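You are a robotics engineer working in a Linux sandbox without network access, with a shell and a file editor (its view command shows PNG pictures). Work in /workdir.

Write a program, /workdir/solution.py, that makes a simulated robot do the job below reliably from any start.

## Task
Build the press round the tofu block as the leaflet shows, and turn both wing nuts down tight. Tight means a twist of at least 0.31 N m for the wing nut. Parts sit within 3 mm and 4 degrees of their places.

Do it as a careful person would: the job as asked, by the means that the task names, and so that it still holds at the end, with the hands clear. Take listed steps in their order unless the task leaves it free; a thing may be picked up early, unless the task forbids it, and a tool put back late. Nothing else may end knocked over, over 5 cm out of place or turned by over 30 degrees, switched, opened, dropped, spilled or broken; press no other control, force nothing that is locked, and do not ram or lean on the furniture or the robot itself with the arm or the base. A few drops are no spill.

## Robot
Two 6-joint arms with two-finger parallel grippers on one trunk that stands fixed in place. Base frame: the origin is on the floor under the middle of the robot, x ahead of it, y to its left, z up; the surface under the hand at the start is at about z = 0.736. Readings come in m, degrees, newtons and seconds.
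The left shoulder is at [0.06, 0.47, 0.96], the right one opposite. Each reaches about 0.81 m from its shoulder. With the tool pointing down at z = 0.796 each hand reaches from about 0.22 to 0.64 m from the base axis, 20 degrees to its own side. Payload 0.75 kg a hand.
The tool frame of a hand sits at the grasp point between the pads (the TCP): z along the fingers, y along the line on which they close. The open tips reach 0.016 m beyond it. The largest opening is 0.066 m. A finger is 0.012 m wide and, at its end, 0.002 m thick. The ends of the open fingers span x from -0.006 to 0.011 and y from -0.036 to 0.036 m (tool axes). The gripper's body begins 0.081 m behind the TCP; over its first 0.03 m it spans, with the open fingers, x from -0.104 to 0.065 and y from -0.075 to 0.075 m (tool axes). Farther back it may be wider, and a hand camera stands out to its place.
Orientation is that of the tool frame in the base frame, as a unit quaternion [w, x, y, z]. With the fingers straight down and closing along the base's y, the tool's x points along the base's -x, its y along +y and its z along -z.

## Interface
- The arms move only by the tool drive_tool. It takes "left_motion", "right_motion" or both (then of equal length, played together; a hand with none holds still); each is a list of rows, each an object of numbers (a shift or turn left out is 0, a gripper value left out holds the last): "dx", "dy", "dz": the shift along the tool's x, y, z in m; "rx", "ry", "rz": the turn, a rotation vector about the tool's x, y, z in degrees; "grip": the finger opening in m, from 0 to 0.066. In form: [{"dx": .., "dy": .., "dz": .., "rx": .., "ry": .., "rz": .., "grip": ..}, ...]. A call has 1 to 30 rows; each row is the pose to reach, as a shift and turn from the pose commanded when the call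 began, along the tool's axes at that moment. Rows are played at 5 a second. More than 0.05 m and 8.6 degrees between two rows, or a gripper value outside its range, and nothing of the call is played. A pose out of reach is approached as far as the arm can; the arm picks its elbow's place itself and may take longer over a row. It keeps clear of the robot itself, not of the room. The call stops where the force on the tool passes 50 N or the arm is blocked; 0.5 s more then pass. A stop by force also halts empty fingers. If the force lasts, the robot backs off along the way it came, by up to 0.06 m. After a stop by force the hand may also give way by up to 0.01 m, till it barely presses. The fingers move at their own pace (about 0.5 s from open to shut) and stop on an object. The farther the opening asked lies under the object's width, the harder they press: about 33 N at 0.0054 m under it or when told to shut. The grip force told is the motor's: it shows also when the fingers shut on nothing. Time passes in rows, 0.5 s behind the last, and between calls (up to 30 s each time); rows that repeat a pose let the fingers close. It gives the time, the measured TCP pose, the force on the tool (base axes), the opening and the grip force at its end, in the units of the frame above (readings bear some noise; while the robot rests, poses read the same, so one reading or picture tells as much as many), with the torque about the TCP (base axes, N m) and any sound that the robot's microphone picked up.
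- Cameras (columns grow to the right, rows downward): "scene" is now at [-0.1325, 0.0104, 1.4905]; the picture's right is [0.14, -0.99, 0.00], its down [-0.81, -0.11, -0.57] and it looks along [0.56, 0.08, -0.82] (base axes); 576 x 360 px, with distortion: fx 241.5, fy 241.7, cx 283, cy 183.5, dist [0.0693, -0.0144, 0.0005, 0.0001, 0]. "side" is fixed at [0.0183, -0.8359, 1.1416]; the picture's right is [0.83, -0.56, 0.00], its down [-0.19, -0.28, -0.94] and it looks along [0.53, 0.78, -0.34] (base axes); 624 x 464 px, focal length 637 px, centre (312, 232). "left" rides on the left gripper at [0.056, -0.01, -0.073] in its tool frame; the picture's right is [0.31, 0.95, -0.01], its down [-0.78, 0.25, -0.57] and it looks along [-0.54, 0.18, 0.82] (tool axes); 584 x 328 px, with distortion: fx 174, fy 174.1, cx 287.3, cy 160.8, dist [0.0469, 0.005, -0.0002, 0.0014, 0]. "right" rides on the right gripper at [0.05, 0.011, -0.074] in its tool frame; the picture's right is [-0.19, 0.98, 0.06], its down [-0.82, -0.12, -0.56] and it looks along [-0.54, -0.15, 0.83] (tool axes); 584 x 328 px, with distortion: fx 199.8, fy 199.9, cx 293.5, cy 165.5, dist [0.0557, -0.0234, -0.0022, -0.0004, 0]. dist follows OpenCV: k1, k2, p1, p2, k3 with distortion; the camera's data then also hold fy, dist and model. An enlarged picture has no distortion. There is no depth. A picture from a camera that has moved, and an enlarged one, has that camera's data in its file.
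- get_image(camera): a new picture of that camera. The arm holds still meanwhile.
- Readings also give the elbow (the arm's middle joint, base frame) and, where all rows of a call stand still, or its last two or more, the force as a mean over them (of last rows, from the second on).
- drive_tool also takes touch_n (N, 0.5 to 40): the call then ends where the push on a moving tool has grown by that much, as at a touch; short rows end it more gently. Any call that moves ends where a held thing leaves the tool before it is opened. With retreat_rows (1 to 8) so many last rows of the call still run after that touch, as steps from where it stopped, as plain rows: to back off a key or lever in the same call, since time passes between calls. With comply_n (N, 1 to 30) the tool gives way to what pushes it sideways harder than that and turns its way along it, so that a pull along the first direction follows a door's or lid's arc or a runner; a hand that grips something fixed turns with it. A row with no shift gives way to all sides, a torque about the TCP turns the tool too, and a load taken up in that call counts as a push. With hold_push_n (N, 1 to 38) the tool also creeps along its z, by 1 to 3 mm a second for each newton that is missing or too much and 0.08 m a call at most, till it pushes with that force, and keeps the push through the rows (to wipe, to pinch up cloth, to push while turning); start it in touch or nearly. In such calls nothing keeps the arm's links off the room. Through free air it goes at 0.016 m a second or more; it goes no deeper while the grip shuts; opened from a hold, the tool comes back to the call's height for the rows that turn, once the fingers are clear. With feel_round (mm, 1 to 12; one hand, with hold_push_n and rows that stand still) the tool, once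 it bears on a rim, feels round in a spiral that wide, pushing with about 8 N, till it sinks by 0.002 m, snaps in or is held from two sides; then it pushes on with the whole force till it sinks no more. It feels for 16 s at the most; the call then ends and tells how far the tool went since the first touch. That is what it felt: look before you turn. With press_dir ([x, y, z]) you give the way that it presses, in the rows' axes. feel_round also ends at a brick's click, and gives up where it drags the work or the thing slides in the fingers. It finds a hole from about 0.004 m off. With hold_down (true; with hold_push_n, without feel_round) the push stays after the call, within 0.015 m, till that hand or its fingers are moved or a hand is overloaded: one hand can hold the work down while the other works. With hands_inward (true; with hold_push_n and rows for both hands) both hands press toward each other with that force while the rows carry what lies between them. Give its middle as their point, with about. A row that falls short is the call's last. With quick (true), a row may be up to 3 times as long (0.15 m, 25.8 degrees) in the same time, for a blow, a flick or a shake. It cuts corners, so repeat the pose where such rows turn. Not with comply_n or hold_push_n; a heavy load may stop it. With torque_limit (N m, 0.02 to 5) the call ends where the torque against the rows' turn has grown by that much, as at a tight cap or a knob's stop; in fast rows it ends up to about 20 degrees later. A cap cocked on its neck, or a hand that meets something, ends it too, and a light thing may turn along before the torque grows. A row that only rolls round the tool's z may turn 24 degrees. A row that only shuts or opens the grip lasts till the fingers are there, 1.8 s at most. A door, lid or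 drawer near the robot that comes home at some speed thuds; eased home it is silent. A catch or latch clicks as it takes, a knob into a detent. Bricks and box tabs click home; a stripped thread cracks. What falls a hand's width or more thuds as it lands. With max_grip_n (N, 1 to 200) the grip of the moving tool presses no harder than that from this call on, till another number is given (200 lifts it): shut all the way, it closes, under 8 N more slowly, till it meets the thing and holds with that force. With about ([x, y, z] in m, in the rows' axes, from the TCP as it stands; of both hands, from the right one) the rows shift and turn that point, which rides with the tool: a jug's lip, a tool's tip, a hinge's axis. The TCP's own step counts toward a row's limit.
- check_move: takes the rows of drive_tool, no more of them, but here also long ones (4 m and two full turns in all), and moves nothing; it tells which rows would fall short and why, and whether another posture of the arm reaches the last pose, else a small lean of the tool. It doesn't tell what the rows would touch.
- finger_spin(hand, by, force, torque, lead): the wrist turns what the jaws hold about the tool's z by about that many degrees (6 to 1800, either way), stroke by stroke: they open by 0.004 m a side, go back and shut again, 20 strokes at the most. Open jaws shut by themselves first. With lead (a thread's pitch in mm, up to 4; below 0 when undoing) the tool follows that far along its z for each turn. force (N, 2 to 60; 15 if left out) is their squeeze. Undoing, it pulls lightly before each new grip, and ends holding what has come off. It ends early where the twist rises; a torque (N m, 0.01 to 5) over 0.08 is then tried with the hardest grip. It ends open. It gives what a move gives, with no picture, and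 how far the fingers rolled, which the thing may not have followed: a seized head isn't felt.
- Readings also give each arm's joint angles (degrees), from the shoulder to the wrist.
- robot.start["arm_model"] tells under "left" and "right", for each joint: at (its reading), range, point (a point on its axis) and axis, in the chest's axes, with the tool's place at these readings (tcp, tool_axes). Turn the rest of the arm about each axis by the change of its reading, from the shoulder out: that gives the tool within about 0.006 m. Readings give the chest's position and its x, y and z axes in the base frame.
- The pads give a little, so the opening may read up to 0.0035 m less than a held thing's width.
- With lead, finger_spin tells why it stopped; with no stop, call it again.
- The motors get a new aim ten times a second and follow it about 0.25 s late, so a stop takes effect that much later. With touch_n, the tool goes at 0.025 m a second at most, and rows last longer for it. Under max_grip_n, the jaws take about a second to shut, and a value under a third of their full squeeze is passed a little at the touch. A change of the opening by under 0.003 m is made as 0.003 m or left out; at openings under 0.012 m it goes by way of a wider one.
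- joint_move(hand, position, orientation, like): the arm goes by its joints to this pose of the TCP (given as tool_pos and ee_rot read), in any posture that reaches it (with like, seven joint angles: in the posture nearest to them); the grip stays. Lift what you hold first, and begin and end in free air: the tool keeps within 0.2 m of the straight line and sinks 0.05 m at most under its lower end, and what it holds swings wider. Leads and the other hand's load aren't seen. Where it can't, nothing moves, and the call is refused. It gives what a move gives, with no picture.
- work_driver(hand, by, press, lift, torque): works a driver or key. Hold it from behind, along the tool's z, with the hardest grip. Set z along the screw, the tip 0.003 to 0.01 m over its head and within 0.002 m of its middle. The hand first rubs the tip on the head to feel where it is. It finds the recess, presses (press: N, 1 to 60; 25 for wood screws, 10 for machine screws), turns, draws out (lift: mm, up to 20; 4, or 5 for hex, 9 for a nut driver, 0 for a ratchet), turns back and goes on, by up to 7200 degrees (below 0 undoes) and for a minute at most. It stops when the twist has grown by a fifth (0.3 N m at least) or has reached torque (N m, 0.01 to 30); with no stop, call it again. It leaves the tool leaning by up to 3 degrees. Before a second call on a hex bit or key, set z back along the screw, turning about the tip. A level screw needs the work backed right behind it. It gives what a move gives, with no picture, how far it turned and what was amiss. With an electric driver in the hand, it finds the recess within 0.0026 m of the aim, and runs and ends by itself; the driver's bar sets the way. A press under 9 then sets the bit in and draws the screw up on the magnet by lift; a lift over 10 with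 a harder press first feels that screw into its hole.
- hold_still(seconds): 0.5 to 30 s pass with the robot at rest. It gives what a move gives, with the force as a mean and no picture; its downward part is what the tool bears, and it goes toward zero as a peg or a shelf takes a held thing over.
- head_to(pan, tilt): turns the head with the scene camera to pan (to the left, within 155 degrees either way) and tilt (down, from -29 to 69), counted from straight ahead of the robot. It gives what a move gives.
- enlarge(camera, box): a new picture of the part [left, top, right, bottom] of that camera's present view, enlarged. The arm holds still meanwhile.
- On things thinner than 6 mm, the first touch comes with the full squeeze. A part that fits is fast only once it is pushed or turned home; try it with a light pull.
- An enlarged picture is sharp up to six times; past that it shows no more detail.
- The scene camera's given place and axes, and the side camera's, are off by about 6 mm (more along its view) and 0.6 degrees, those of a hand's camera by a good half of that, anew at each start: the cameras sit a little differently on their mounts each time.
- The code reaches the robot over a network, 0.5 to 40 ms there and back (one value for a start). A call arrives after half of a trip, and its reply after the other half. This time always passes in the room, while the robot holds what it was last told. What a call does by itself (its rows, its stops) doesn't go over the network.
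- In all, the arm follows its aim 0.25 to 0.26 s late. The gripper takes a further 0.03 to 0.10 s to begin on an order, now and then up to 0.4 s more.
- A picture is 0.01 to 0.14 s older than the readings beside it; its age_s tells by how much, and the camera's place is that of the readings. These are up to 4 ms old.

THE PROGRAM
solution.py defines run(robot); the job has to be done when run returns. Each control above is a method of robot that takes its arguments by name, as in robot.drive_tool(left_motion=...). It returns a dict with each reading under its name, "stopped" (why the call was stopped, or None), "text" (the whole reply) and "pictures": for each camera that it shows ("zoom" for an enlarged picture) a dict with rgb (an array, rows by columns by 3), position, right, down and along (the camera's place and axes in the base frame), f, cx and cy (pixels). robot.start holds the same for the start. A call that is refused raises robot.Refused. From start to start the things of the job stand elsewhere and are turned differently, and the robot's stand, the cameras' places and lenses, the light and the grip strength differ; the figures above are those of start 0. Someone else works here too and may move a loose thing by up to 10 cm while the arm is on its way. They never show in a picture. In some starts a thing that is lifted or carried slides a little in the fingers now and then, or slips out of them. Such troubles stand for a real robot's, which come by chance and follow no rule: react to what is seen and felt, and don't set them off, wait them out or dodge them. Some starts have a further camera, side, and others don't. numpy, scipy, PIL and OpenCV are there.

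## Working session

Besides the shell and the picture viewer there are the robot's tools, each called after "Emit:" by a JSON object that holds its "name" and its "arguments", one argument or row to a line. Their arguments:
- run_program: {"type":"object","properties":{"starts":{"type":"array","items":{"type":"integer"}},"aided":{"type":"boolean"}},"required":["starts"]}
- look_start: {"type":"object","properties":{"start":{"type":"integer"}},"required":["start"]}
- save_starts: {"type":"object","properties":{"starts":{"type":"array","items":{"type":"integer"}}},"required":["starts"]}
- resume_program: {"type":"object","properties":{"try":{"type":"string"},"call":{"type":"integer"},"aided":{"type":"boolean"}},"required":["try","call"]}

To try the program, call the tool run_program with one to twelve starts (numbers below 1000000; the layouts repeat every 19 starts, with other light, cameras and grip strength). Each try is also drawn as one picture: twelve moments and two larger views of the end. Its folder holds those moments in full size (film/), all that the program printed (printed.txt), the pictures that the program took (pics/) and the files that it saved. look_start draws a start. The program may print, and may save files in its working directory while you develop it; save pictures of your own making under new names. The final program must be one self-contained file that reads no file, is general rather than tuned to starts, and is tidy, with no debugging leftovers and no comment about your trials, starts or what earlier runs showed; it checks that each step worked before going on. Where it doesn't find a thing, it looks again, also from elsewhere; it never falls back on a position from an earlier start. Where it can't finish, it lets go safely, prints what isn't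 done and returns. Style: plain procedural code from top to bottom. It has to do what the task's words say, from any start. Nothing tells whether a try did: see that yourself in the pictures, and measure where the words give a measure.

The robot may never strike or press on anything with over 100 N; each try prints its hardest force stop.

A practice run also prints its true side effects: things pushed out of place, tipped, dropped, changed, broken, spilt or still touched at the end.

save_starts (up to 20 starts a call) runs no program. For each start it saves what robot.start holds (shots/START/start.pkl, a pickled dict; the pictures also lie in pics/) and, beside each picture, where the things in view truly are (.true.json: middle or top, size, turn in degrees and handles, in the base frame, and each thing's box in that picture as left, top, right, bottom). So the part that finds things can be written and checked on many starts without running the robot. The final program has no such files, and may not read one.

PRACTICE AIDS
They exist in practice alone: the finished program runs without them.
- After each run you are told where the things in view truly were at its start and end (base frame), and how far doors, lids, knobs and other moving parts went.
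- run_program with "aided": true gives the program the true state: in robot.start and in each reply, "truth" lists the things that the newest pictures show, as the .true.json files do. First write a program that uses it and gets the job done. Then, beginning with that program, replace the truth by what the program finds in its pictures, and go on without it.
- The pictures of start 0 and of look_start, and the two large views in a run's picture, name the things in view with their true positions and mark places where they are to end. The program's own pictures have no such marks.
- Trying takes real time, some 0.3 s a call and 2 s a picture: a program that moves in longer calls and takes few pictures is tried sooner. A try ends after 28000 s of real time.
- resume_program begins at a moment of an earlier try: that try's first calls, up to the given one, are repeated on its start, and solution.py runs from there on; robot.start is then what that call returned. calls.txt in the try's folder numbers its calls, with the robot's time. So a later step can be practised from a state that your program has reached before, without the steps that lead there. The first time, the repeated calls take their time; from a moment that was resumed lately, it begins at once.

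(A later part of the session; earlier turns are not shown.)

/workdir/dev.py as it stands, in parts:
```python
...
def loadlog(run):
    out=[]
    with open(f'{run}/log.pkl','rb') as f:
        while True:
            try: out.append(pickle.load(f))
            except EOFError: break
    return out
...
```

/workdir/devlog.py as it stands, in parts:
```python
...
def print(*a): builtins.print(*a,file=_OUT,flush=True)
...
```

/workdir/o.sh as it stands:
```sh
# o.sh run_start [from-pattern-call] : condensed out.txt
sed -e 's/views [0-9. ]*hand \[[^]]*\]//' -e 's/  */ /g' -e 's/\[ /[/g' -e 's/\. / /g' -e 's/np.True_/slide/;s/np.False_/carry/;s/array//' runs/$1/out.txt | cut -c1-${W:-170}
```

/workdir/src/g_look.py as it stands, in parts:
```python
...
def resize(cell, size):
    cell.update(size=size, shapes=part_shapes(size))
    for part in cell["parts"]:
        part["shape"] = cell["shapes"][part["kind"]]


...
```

```bash
cd /workdir && cat > /tmp/a.py <<'E'
import glob,re,numpy as np
for r in sorted(glob.glob('runs/034*')):
    d=[]
    for l in open(r+'/out.txt'):
        m=re.match(r'  STROKE t\d+ ([-\d.]+)\*? ([-\d.]+)\*? twirl (\S+) (\S+)',l)
        if m:
            a,b,ta,tb=map(float,m.groups()); d.append((a+ta/288)-(b+tb/288))
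    print(r[5:],np.round(d,1),'mean %.2f'%np.mean(d[1:]))
E
python /tmp/a.py; PYTHONPATH=$PYTHONPATH:/workdir python th.py '034*' 2>&1 | cut -c1-170; grep -n "def ramp" -A3 src/a_geometry.py
```

```text
034_start101 [0.3 0.2 0.4 0.3 0.5 0.3 0.3 0.3 0.3 0.3 0.2 0.2 0.1 0.1 0.1 0.1 0.1 0.1
 0.1 0.2 0.1 0.2] mean 0.21
034_start102 [1.2 1.  1.  1.  1.  1.  0.9 0.9 1.  1.  0.9 0.8 0.8 0.9 0.9 0.8 0.9 0.9
 1.  0.9 0.7 0.6 0.6 0.6 0.7] mean 0.87
034_start117 [ 0.6  0.3  0.1  0.1  0.1 -0.   0.  -0.  -0.1 -0.2 -0.2 -0.3 -0.3 -0.4
 -0.4 -0.3 -0.3 -0.4 -0.4 -0.4 -0.3 -0.3 -0.3] mean -0.18
034_start118 [0.6 0.5 0.4 0.6 0.6 0.6 0.5 0.5 0.7 0.7 0.6 0.6 0.7 0.6 0.6 0.7 0.7 0.7] mean 0.60
034_start119 [ 0.8  0.8  0.9  0.6  0.5  0.5  0.4  0.4  0.4  0.4  0.3  0.4  0.3  0.2
  0.2  0.1  0.  -0.1 -0.   0. ] mean 0.34
034_start122 [0.8 0.6 0.7 0.6 0.5 0.3 0.2 0.3 0.3 0.3 0.3 0.3 0.3 0.3 0.3] mean 0.37
034_start58 [0.7 0.5 0.5 0.4 0.5 0.4 0.4 0.2 0.4 0.2 0.3 0.5 0.6 0.4 0.4 0.4 0.4 0.4
 0.3 0.2] mean 0.39
034_start95 [ 1.   0.7  0.6  0.6  0.7  0.6  0.6  0.3  0.1  0.   0.1 -0.1 -0.1 -0.2] mean 0.32
034_start96 [1.2 0.8 0.6 0.8 0.8 0.7 0.8 0.7 0.6 0.7 0.6 0.7 0.9 0.9 0.7 0.8 0.8 0.7
 0.7 0.8 0.9] mean 0.75
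034_start97 [-0.1 -0.2 -0.1 -0.1 -0.  -0.1 -0.1 -0.1 -0.2 -0.2 -0.1 -0.2 -0.2 -0.1] mean -0.12
101 0.996 l phase 0.51 R 0.33 h1 7.88 turn 308 h0 8.95 bias 0.02+-0.34 | r phase 0.06 R 0.41 h1 7.79 turn 204 h0 8.49 bias 0.55+-0.27
102 1.036 l phase 0.46 R 0.82 h1 7.82 turn 309 h0 8.89 bias 0.62+-0.16 | r phase 0.41 R 0.83 h1 8.73 turn 213 h0 9.47 bias 0.82+-0.15
117 1.027 l phase 0.25 R 0.90 h1 8.26 turn 303 h0 9.31 bias 0.27+-0.09 | r phase 0.17 R 0.79 h1 8.52 turn 205 h0 9.23 bias -0.00+-0.12
118 1.052 l phase 0.30 R 0.89 h1 6.41 turn 311 h0 7.49 bias 0.01+-0.12 | r phase 0.17 R 0.80 h1 7.23 turn 215 h0 7.98 bias 0.13+-0.14
119 1.010 l phase 0.54 R 0.59 h1 7.27 turn 311 h0 8.35 bias 0.06+-0.11 | r phase 0.43 R 0.72 h1 7.54 turn 201 h0 8.23 bias 0.26+-0.19
122 1.000 l phase 0.40 R 0.31 h1 5.88 turn 314 h0 6.97 bias -0.13+-0.09 | r phase 0.26 R 0.52 h1 6.12 turn 202 h0 6.82 bias 0.19+-0.13
 58 1.078 l phase 0.11 R 0.52 h1 7.46 turn 312 h0 8.55 bias -0.11+-0.32 | r phase 0.27 R 0.73 h1 7.97 turn 209 h0 8.70 bias 0.22+-0.23
 95 1.030 l phase 0.01 R 0.94 h1 5.48 turn 315 h0 6.57 bias 0.11+-0.61 | r phase 0.42 R 0.87 h1 6.26 turn 209 h0 6.99 bias -0.33+-0.33
 96 1.083 l phase 0.62 R 0.47 h1 7.34 turn 314 h0 8.43 bias -0.03+-0.25 | r phase 0.32 R 0.42 h1 8.02 turn 211 h0 8.75 bias 0.44+-0.33
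 97 0.962 l phase 0.37 R 0.83 h1 5.22 turn 311 h0 6.30 bias 0.34+-0.43 | r phase 0.52 R 0.70 h1 5.75 turn 204 h0 6.46 bias -0.06+-0.21
38:def ramp(value, low, high):
39-    return np.clip((value - low) / (high - low), 0, 1)
40-
41-
```

```bash
cd /workdir && for s in 102 118 95; do echo == $s; n=$(grep -n "^   start" runs/034_start$s/out.txt | head -1 | cut -d: -f1); W=150 ./o.sh 034_start$s | sed -n "$((n-9)),$((n+19))p"; done
```

```text
== 102
 centre [-1.3 -1.2 -1.2 -0.7 0.8 0 ] 2.2
 centre [0.6 0.8 -0.9 -0.1 0.2 0.1] 0.9
 [929] look nut m 0.83/204 moved [-0 -0.5 0.9 -1 -0.6 0.2]
 [929] look nut m 0.84/195 moved [-0.1 0.2 -0.4 -0.6 -0.2 -0.4]
 centre [-0.7 -0.1 -0.4 -0.2 0.1 0.2] 0.8
 centre [-0.6 -0 -0.4 -0.2 0.1 0.1] 0.6
 sink 13.0 [-0.2 0.5 14.5 -0.1 -0 0 ]
 sink 10.8 [0.8 -0.8 13.2 -0.4 -0.1 -0.2]
 sink 8.6 [0.7 -0.4 13.1 -0.2 0.1 -0.3]
 start 13.069544902788666
 sink 10.9 [0.6 -0.3 13.1 -0.1 0.2 0 ]
 sink 8.7 [0.7 -0.3 13 -0.1 0.4 -0.1]
 start 13.033161604165121
 sink 11.0 [-1.3 1.5 13.1 0 0.2 0 ]
 sink 8.8 [-1.3 1.6 13.1 0.1 0.2 -0 ]
 start 13.059231349437871
 sink 11.1 [-1.2 4.4 13.1 0.4 0 0.2]
 sink 8.9 [-1.1 4.2 12.6 0.5 -0.1 -0.4]
 start 12.62827215238682
 sink 10.9 [1.4 4.4 13.6 0.7 -0.4 -0.3]
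 sink 8.7 [0.7 3.9 12.5 0.7 -0.5 -0.2]
 start 12.496212514160664
 [956] look nut m 0.89/194 moved [-0.8 -0.6 -0.4 -2 -2 -3.1]
 PULL 11.4 12.0 seen 11.6 [5.0, 5.8, -6.0]
 [961] look nut m 0.97/194 moved [-0.1 -0.2 -3.1 0 0 -2.3]
 NUT h 8.50 right base [348.2 -46.6] 88.6
 TRUE yaw -92.0 t 2.0 ns 1.7 ns 2.0 we 2.0 we 1.7 ws 2.2 ws 1.6 ne 2.1 ne 1.9 p !(2.1 -1.9 0.6 0) b 1.5 c 0.8 c 1.0 n !(0.3 -0.3 9.4 -0)
 checkpoint 963
 INSPECT t 0.00 [0.7 -0.2 0.1] ns 0.91 [0.3 -0.9 0.5] ns 0.98 [-0.6 -1.4 0.1] wd 0.98 [-0.3 -1.4 0.1] wd 0.90 [-0.9 -1 -0.4] wd 1.00 [0.9 -1.3 0.2] wd
== 118
 [1032] look nut m 0.86/194 moved [-0 -0.4 0.9 -0.4 0.6 0.4]
 centre [1.3 0.5 0.1 -0.2 -0.1 -0 ] 1.3
 [1036] look nut m 0.86/196 moved [-0 -0.4 0.7 0.2 -0.2 0.2]
 [1036] look nut m 0.85/195 moved [0.1 -0.3 0.5 -0.1 1 1.2]
 centre [-0 -1.7 -0.6 -0.4 0.5 -0.4] 2.0
 centre [-0.4 -1.7 -1.8 -0.4 0.7 -0.5] 2.1
 centre [0.3 -0.3 -1.8 -0 0.6 -0 ] 0.3
 sink 11.8 [0.8 -0.3 12.7 -0 0.6 -0.3]
 sink 9.6 [0.8 -0.2 12.6 -0.2 0.7 0.1]
 start 12.589772314689496
 sink 10.4 [0.6 -0.2 12.6 -0.2 0.8 0 ]
 sink 8.2 [0.6 -0.2 12.6 -0.2 0.8 -0.1]
 start 12.593522998001427
 sink 10.4 [-0.2 0.3 12.5 -0.3 0.1 -0.1]
 sink 8.2 [-0 0.4 12.4 -0.2 0.1 -0 ]
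 start 12.375612988707262
 sink 10.3 [0.1 0.9 12.2 0 0 0 ]
 sink 8.1 [-0.2 0.5 12.1 0.1 0.1 -0.1]
 start 12.054454824081517
 sink 8.5 [0.6 0.5 9.9 0.1 0.5 -0.4]
 sink 6.3 [0.6 0.5 9.8 0.2 0.4 -0.1]
 start 9.86277193382723
 [1063] look nut m 0.85/195 moved [0.9 1.8 1 -1.8 -3 -4.4]
 [1063] look nut m 0.90/190 moved [0.8 1.4 0.5 -0.1 -1.7 -6.1]
 PULL 9.4 9.9 seen 11.0 [6.4, 5.9, -3.5]
 [1068] look nut m 0.97/184 moved [-0.2 -0.1 -3.9 0 0 -2.2]
 NUT h 7.14 right base [360.8 -22 ] 88.4
 TRUE yaw -91.0 t 1.2 ns 1.5 ns 0.8 we 1.5 we 1.5 ws 0.7 ws !(2.4 0.2 -0.2 0) ne 1.5 ne 1.7 p 1.1 b 1.3 c 1.0 c 1.5 n !(0.6 -1.1 7.3 -0)
 checkpoint 1070
== 95
 [837] look nut m 0.94/184 moved [0.1 0.5 -1 -0.6 0.9 0.5]
 centre [0.5 0.6 0.8 -0.4 0.1 0.2] 0.7
 centre [-0.5 -0.4 1 -0.6 0.3 -0.1] 0.9
 centre [-0.3 -0.4 1 -0.6 0.3 -0.1] 0.8
 centre [0 0.9 1 -0.3 0.1 -0.1] 0.8
 centre [0.1 0.8 1 -0.3 0.1 -0.1] 0.7
 sink 14.3 [0.2 0.8 16.3 -0.3 0.1 -0.2]
 sink 12.1 [-0.2 -0.3 13.1 -0.8 0.4 0 ]
 sink 9.9 [-0.2 -0.2 13 -0.8 0.4 -0.2]
 start 13.057512731618592
 sink 10.9 [-0.1 -0.1 13 -0.8 0.4 0 ]
 sink 8.7 [0.1 -0 13 -0.7 0.4 -0 ]
 start 13.059574032370568
 sink 11.0 [-0.3 0.4 12.8 -0.9 0.7 -0.1]
 sink 8.8 [-0.2 0.4 12.8 -0.9 0.7 0 ]
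 start 12.826792569967104
 sink 10.5 [-0.5 0.1 11.7 -0.3 0.1 -0.5]
 sink 8.3 [-0.5 -0 11.8 -0.3 0.1 -0.2]
 start 11.756114296692099
 sink 9.0 [0.2 0.6 11.2 -0.7 1.1 -0.1]
 sink 6.8 [0.2 0.6 11.3 -0.7 1.1 -0.1]
 start 11.322660145646534
 [867] look nut m 0.98/179 moved [0 -0.1 -2.3 0.7 -1.1 -0 ]
 PULL 11.0 11.4 seen 9.2 [7.2, 8.3, -5.7]
 [872] look nut m 1.00/182 moved [0.9 -0.2 -2.9 0 0 0.6]
 NUT h 6.28 right base [367.8 -47.3] 88.5
 TRUE yaw -92.0 t 2.0 ns 0.5 ns 0.5 we 0.5 we 1.2 ws 1.5 ws 1.0 ne 1.1 ne 0.4 p 1.0 b 1.0 c 1.3 c 0.6 n !(-0.0 0.7 7.2 -0)
 checkpoint 874
 INSPECT t 0.00 [-0.5 0 -0.5] ns 1.00 [0.5 -0 0.1] ns 0.98 [-0.5 -0.2 0.1] wd 0.97 [0 -0.2 -0.4] wd 0.94 [0.1 0.1 -0.4] wd 1.00 [1.4 -0.1 -0.5] wd 0.9
```

```bash
cd /workdir && cat > /tmp/a.py <<'E'
from dev import loadlog
import numpy as np
for run,ns in (('102',(929,956,961)),('118',(1036,1063,1068)),('95',(837,867,872))):
    L={r['n']:r for n,k,r in loadlog('runs/034_start'+run)}
    for n in ns:
        T=sum((L[i].get('truth') or [] for i in(n,n-1,n-2)),[]); seen=set(); o=[]
        for t in T:
            if t['name'] in('press base','wing nut','cross bar') and t['centre'][0]<.42 and abs(t['centre'][1])<.2 and (t['name'] not in seen):
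                seen.add(t['name']); o.append('%s %s %s y%s %s'%(t['name'][-4:],t['centre'],t['foot_top_z'],t['yaw'],t.get('tilt','')))
        print(run,n,L[n]['right_tool_pos'] if 'right_tool_pos' in L[n] else '',*sorted(o))
E
PYTHONPATH=$PYTHONPATH:/workdir python /tmp/a.py | cut -c1-260
```

```text
102 929   bar [0.352, -0.037, 0.862] [0.853, 0.871] y-91.0 0  nut [0.351, -0.142, 0.911] [0.9, 0.922] y-1.0 3 base [0.352, -0.038, 0.821] [0.749, 0.892] y-91.0 0
102 956   bar [0.349, -0.04, 0.862] [0.853, 0.871] y-91.0 0  nut [0.346, -0.146, 0.901] [0.891, 0.911] y145.0 0 base [0.35, -0.039, 0.821] [0.749, 0.892] y-92.0 0
102 961   bar [0.349, -0.04, 0.862] [0.853, 0.871] y-91.0 0  nut [0.346, -0.146, 0.901] [0.891, 0.911] y145.0 0 base [0.35, -0.039, 0.821] [0.749, 0.892] y-92.0 0
118 1036   bar [0.355, -0.03, 0.855] [0.846, 0.865] y-91.0 0  nut [0.354, -0.137, 0.906] [0.895, 0.917] y-2.0 2 base [0.355, -0.029, 0.813] [0.74, 0.886] y-91.0 0
118 1063   bar [0.355, -0.029, 0.856] [0.846, 0.865] y-91.0 1  nut [0.351, -0.138, 0.893] [0.883, 0.904] y143.0 1 base [0.354, -0.029, 0.813] [0.74, 0.887] y-91.0 1
118 1068   bar [0.356, -0.029, 0.855] [0.846, 0.865] y-91.0 0  nut [0.352, -0.138, 0.893] [0.882, 0.903] y143.0 0 base [0.355, -0.029, 0.813] [0.74, 0.886] y-91.0 0
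95 837   bar [0.351, -0.041, 0.849] [0.84, 0.858] y-91.0 0  nut [0.349, -0.148, 0.899] [0.889, 0.91] y-1.0 1 base [0.351, -0.041, 0.808] [0.736, 0.879] y-92.0 0
95 867   bar [0.35, -0.041, 0.85] [0.84, 0.859] y-91.0 1  nut [0.346, -0.148, 0.886] [0.875, 0.896] y150.0 1 base [0.35, -0.041, 0.808] [0.736, 0.88] y-92.0 1
95 872   bar [0.351, -0.042, 0.849] [0.84, 0.858] y-92.0 0  nut [0.348, -0.148, 0.885] [0.875, 0.895] y150.0 0 base [0.351, -0.042, 0.808] [0.736, 0.879] y-92.0 0
```

```bash
cd /workdir && n=$(grep -n "^   start" runs/034_start102/out.txt | head -1 | cut -d: -f1); W=150 ./o.sh 034_start102 | sed -n "$((n-26)),$((n-8))p"; cat lr.py; PYTHONPATH=$PYTHONPATH:/workdir python lr.py 034_start102 935 958 1 | cut -c1-170
```

```text
 [901] look collar m 0.88/166 moved [0.1 -0.4 -1.3 -0.7 -0.2 -0.1]
 PLACED collar [-0.2 -0.7 0.5 -0.9 -1.2 -90 ]
 TRUE yaw -91.0 t 1.0 ns 0.4 ns 0.4 we 0.7 we 0.5 ws 0.7 ws 1.0 ne 0.9 ne 1.2 p 1.2 b 1.1 c 1.2 c 1.2
 checkpoint 902
 INSPECT t 0.00 [0.6 -0.1 -0 ] ns 0.92 [0.4 0.2 0.7] ns 0.94 [-0.2 -0.4 0.5] wd 0.92 [0.6 -0.8 -0.5] wd 0.96 [-0.6 0.1 -0.4] wd 0.00 [0.1 -0.6 0.3] wd
PLAN nut 0.0 right at [0 3 9.] tilt 0 lean 0 w44 o66 
 [909] look nut m 0.92/236 moved [0.3 0.1 0 0 0 0.8]
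 centre [1.9 -1 -0.4 0 -0.1 0.3] 2.3
 centre [0.4 -0.8 -0.4 0 0.3 0.2] 0.9
 sink 3.9 [-3 0.5 3 0.5 0.9 -0 ]
 sink 1.7 [-0.7 0.4 1 0.5 0.3 -0 ]
 centre [-0.7 0.4 1 0.5 0.3 -0 ] 1.0
 pick miss [0.7 -0.4 -1 -0.5 -0.3 0 ] opening 42.3 of 43.52002501301688
 [920] look nut m 0.96/222 moved [-0.6 -0.6 1.1 2.3 -0.2 0.2]
 aim (-103, 0, 128, 90) -0.3447300211280249
 [924] look nut m 0.85/206 moved [-0.2 -0.7 1.1 0.7 0.4 -0.1]
 [924] look nut m 0.86/202 moved [-0.2 -0.2 0.3 0.9 1.2 0.1]
 centre [-1.3 -1.2 -1.2 -0.7 0.8 0 ] 2.2
 centre [0.6 0.8 -0.9 -0.1 0.2 0.1] 0.9
from dev import *
import sys
np.set_printoptions(suppress=True,precision=1,linewidth=200)
L=loadlog('runs/'+sys.argv[1]); a,b=map(int,sys.argv[2:4]); st=int(sys.argv[4]) if len(sys.argv)>4 else 1
for name,kw,r in L:
    if a<=r['n']<=b and 'left_tool_pos' in r and (r['n']%st==0 or r['stopped']):
        print(r['n'],name[:5],*['| %d %s F%s T%.2f w%.1f g%.0f'%(len(kw.get(s+'_motion',[])),np.array(r[s+'_tool_pos'])*1e3,np.array(r[s+'_contact_force']).round(),r[s+'_ft_torque'][2],r[s+'_width']*1e3,r[s+'_gripper_force']) for s in('left','right')],'STOP' if r['stopped'] else '')
935 drive | 0 [ 259.9  619.5 1017.7] F[3. 2. 1.] T0.08 w46.0 g0 | 3 [ 347.3 -140.8  919.2] F[-2. -2.  6.] T0.01 w42.5 g31 
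936 drive | 0 [ 259.9  619.5 1017.7] F[3. 2. 1.] T0.08 w46.0 g0 | 1 [ 347.3 -140.8  919.2] F[-1. -1.  5.] T-0.02 w42.5 g31 
937 drive | 0 [ 259.9  619.5 1017.7] F[4. 2. 0.] T0.07 w46.0 g0 | 5 [ 347.3 -140.7  919.3] F[-0. -1.  4.] T0.00 w42.5 g31 
938 drive | 0 [ 259.9  619.5 1017.7] F[3. 2. 1.] T0.05 w46.0 g0 | 6 [ 347.4 -140.7  919.2] F[-2. -4.  6.] T0.03 w42.5 g31 
939 drive | 0 [ 259.9  619.5 1017.7] F[3. 2. 2.] T0.04 w46.0 g0 | 3 [ 347.4 -140.7  919.2] F[0. 0. 7.] T-0.02 w42.5 g31 
940 drive | 0 [ 259.9  619.5 1017.7] F[4. 2. 2.] T0.07 w46.0 g0 | 7 [ 347.7 -140.4  919.5] F[-0. -1. 10.] T0.11 w42.5 g30 
941 drive | 0 [ 259.9  619.5 1017.7] F[4. 2. 1.] T0.07 w46.0 g0 | 5 [ 348.1 -140.6  919.5] F[-3. -1.  3.] T-0.03 w42.5 g31 
942 drive | 0 [ 259.9  619.5 1017.7] F[4. 1. 2.] T0.06 w46.0 g0 | 6 [ 348.1 -140.5  919.5] F[-1.  2.  5.] T-0.05 w42.5 g32 
943 drive | 0 [ 259.9  619.5 1017.7] F[3. 2. 1.] T0.07 w46.0 g0 | 3 [ 348.2 -140.5  919.5] F[-2.  0.  5.] T-0.01 w42.5 g31 
944 drive | 0 [ 259.9  619.5 1017.7] F[3. 2. 1.] T0.08 w46.0 g0 | 7 [ 348.5 -140.1  919.8] F[-1.  1.  8.] T0.07 w42.5 g32 
945 drive | 0 [ 259.9  619.5 1017.7] F[4. 1. 2.] T0.05 w46.0 g0 | 6 [ 348.6 -140.7  919.8] F[4. 8. 0.] T-0.02 w42.5 g31 
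946 drive | 0 [ 259.9  619.5 1017.7] F[3. 1. 1.] T0.08 w46.0 g0 | 6 [ 348.7 -140.9  919.3] F[1. 6. 9.] T0.04 w42.5 g32 
947 drive | 0 [ 259.9  619.5 1017.7] F[3. 2. 1.] T0.04 w46.0 g0 | 3 [ 348.7 -140.9  919.3] F[-1.  4.  8.] T0.03 w42.5 g31 
948 drive | 0 [ 259.9  619.5 1017.7] F[3. 1. 1.] T0.03 w46.0 g0 | 7 [ 349.6 -141.1  919.7] F[2. 5. 9.] T0.06 w42.5 g31 
949 drive | 0 [ 259.8  619.5 1017.6] F[4. 1. 1.] T0.06 w46.0 g0 | 6 [ 348.9 -142.9  920.2] F[ 4.  9. -1.] T0.00 w42.5 g31 
950 drive | 0 [ 259.8  619.5 1017.6] F[4. 2. 0.] T0.05 w46.0 g0 | 6 [ 348.2 -143.4  919.1] F[2. 5. 3.] T-0.03 w42.2 g31 
951 drive | 0 [ 259.8  619.5 1017.6] F[4. 2. 1.] T0.06 w46.0 g0 | 3 [ 348.2 -143.4  919.1] F[1. 4. 7.] T-0.03 w42.2 g31 
952 drive | 0 [ 259.8  619.5 1017.6] F[3. 2. 1.] T0.06 w46.0 g0 | 7 [ 347.9 -144.   918. ] F[-1.  4.  5.] T0.08 w42.2 g31 
953 drive | 0 [ 259.8  619.5 1017.6] F[3. 2. 0.] T0.09 w46.0 g0 | 6 [ 343.1 -145.6  918.5] F[ 5.  6. -6.] T0.01 w42.1 g30 
957 drive | 0 [ 259.8  619.5 1017.6] F[4. 1. 1.] T0.07 w46.0 g0 | 5 [ 343.1 -145.6  918.5] F[ 3.  3. -3.] T-0.11 w42.1 g31 
958 drive | 0 [ 259.8  619.5 1017.6] F[4. 1. 1.] T0.06 w46.0 g0 | 4 [ 343.8 -145.1  921.8] F[ 4.  3. -2.] T-0.06 w66.0 g0 
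```

```bash
cd /workdir; cat m.py; ls runs/034_start102/look92[04]*; python - <<'E'
import cv2,numpy as np
r='/workdir/runs/034_start102/'
ims=[cv2.resize(cv2.imread(r+'look%d_%d.jpg'%(n,i)),(800,460)) for n in(920,924) for i in(1,2)]
cv2.imwrite('/tmp/m.png',np.vstack([np.hstack(ims[:2]),np.hstack(ims[2:])]))
E
```

```text
# m.py run cols scale names...
import sys,glob,cv2,numpy as np
run=glob.glob('/workdir/runs/%03d_*'%int(sys.argv[1]) if sys.argv[1].isdigit() else '/workdir/runs/'+sys.argv[1])[0]; cols=int(sys.argv[2]); W=int(sys.argv[3])
fs=[f for n in sys.argv[4:] for f in sorted(glob.glob(run+'/'+n))]; ims=[cv2.imread(f) for f in fs]
ims=[cv2.resize(i,(W,W*i.shape[0]//i.shape[1]),interpolation=cv2.INTER_AREA if i.shape[1]>W else cv2.INTER_CUBIC) for i in ims]; h=max(i.shape[0] for i in ims)
M=np.zeros((h*((len(ims)+cols-1)//cols),W*cols,3),np.uint8)
for k,i in enumerate(ims):
    cv2.putText(i,fs[k].split('/')[-1][:-4],(3,12),0,.4,(0,255,255)); M[(k//cols)*h:(k//cols)*h+i.shape[0],(k%cols)*W:(k%cols+1)*W]=i
cv2.imwrite('/tmp/m.png',M)
runs/034_start102/look920_0.jpg
runs/034_start102/look920_1.jpg
runs/034_start102/look920_2.jpg
runs/034_start102/look924_0.jpg
runs/034_start102/look924_1.jpg
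runs/034_start102/look924_2.jpg
```

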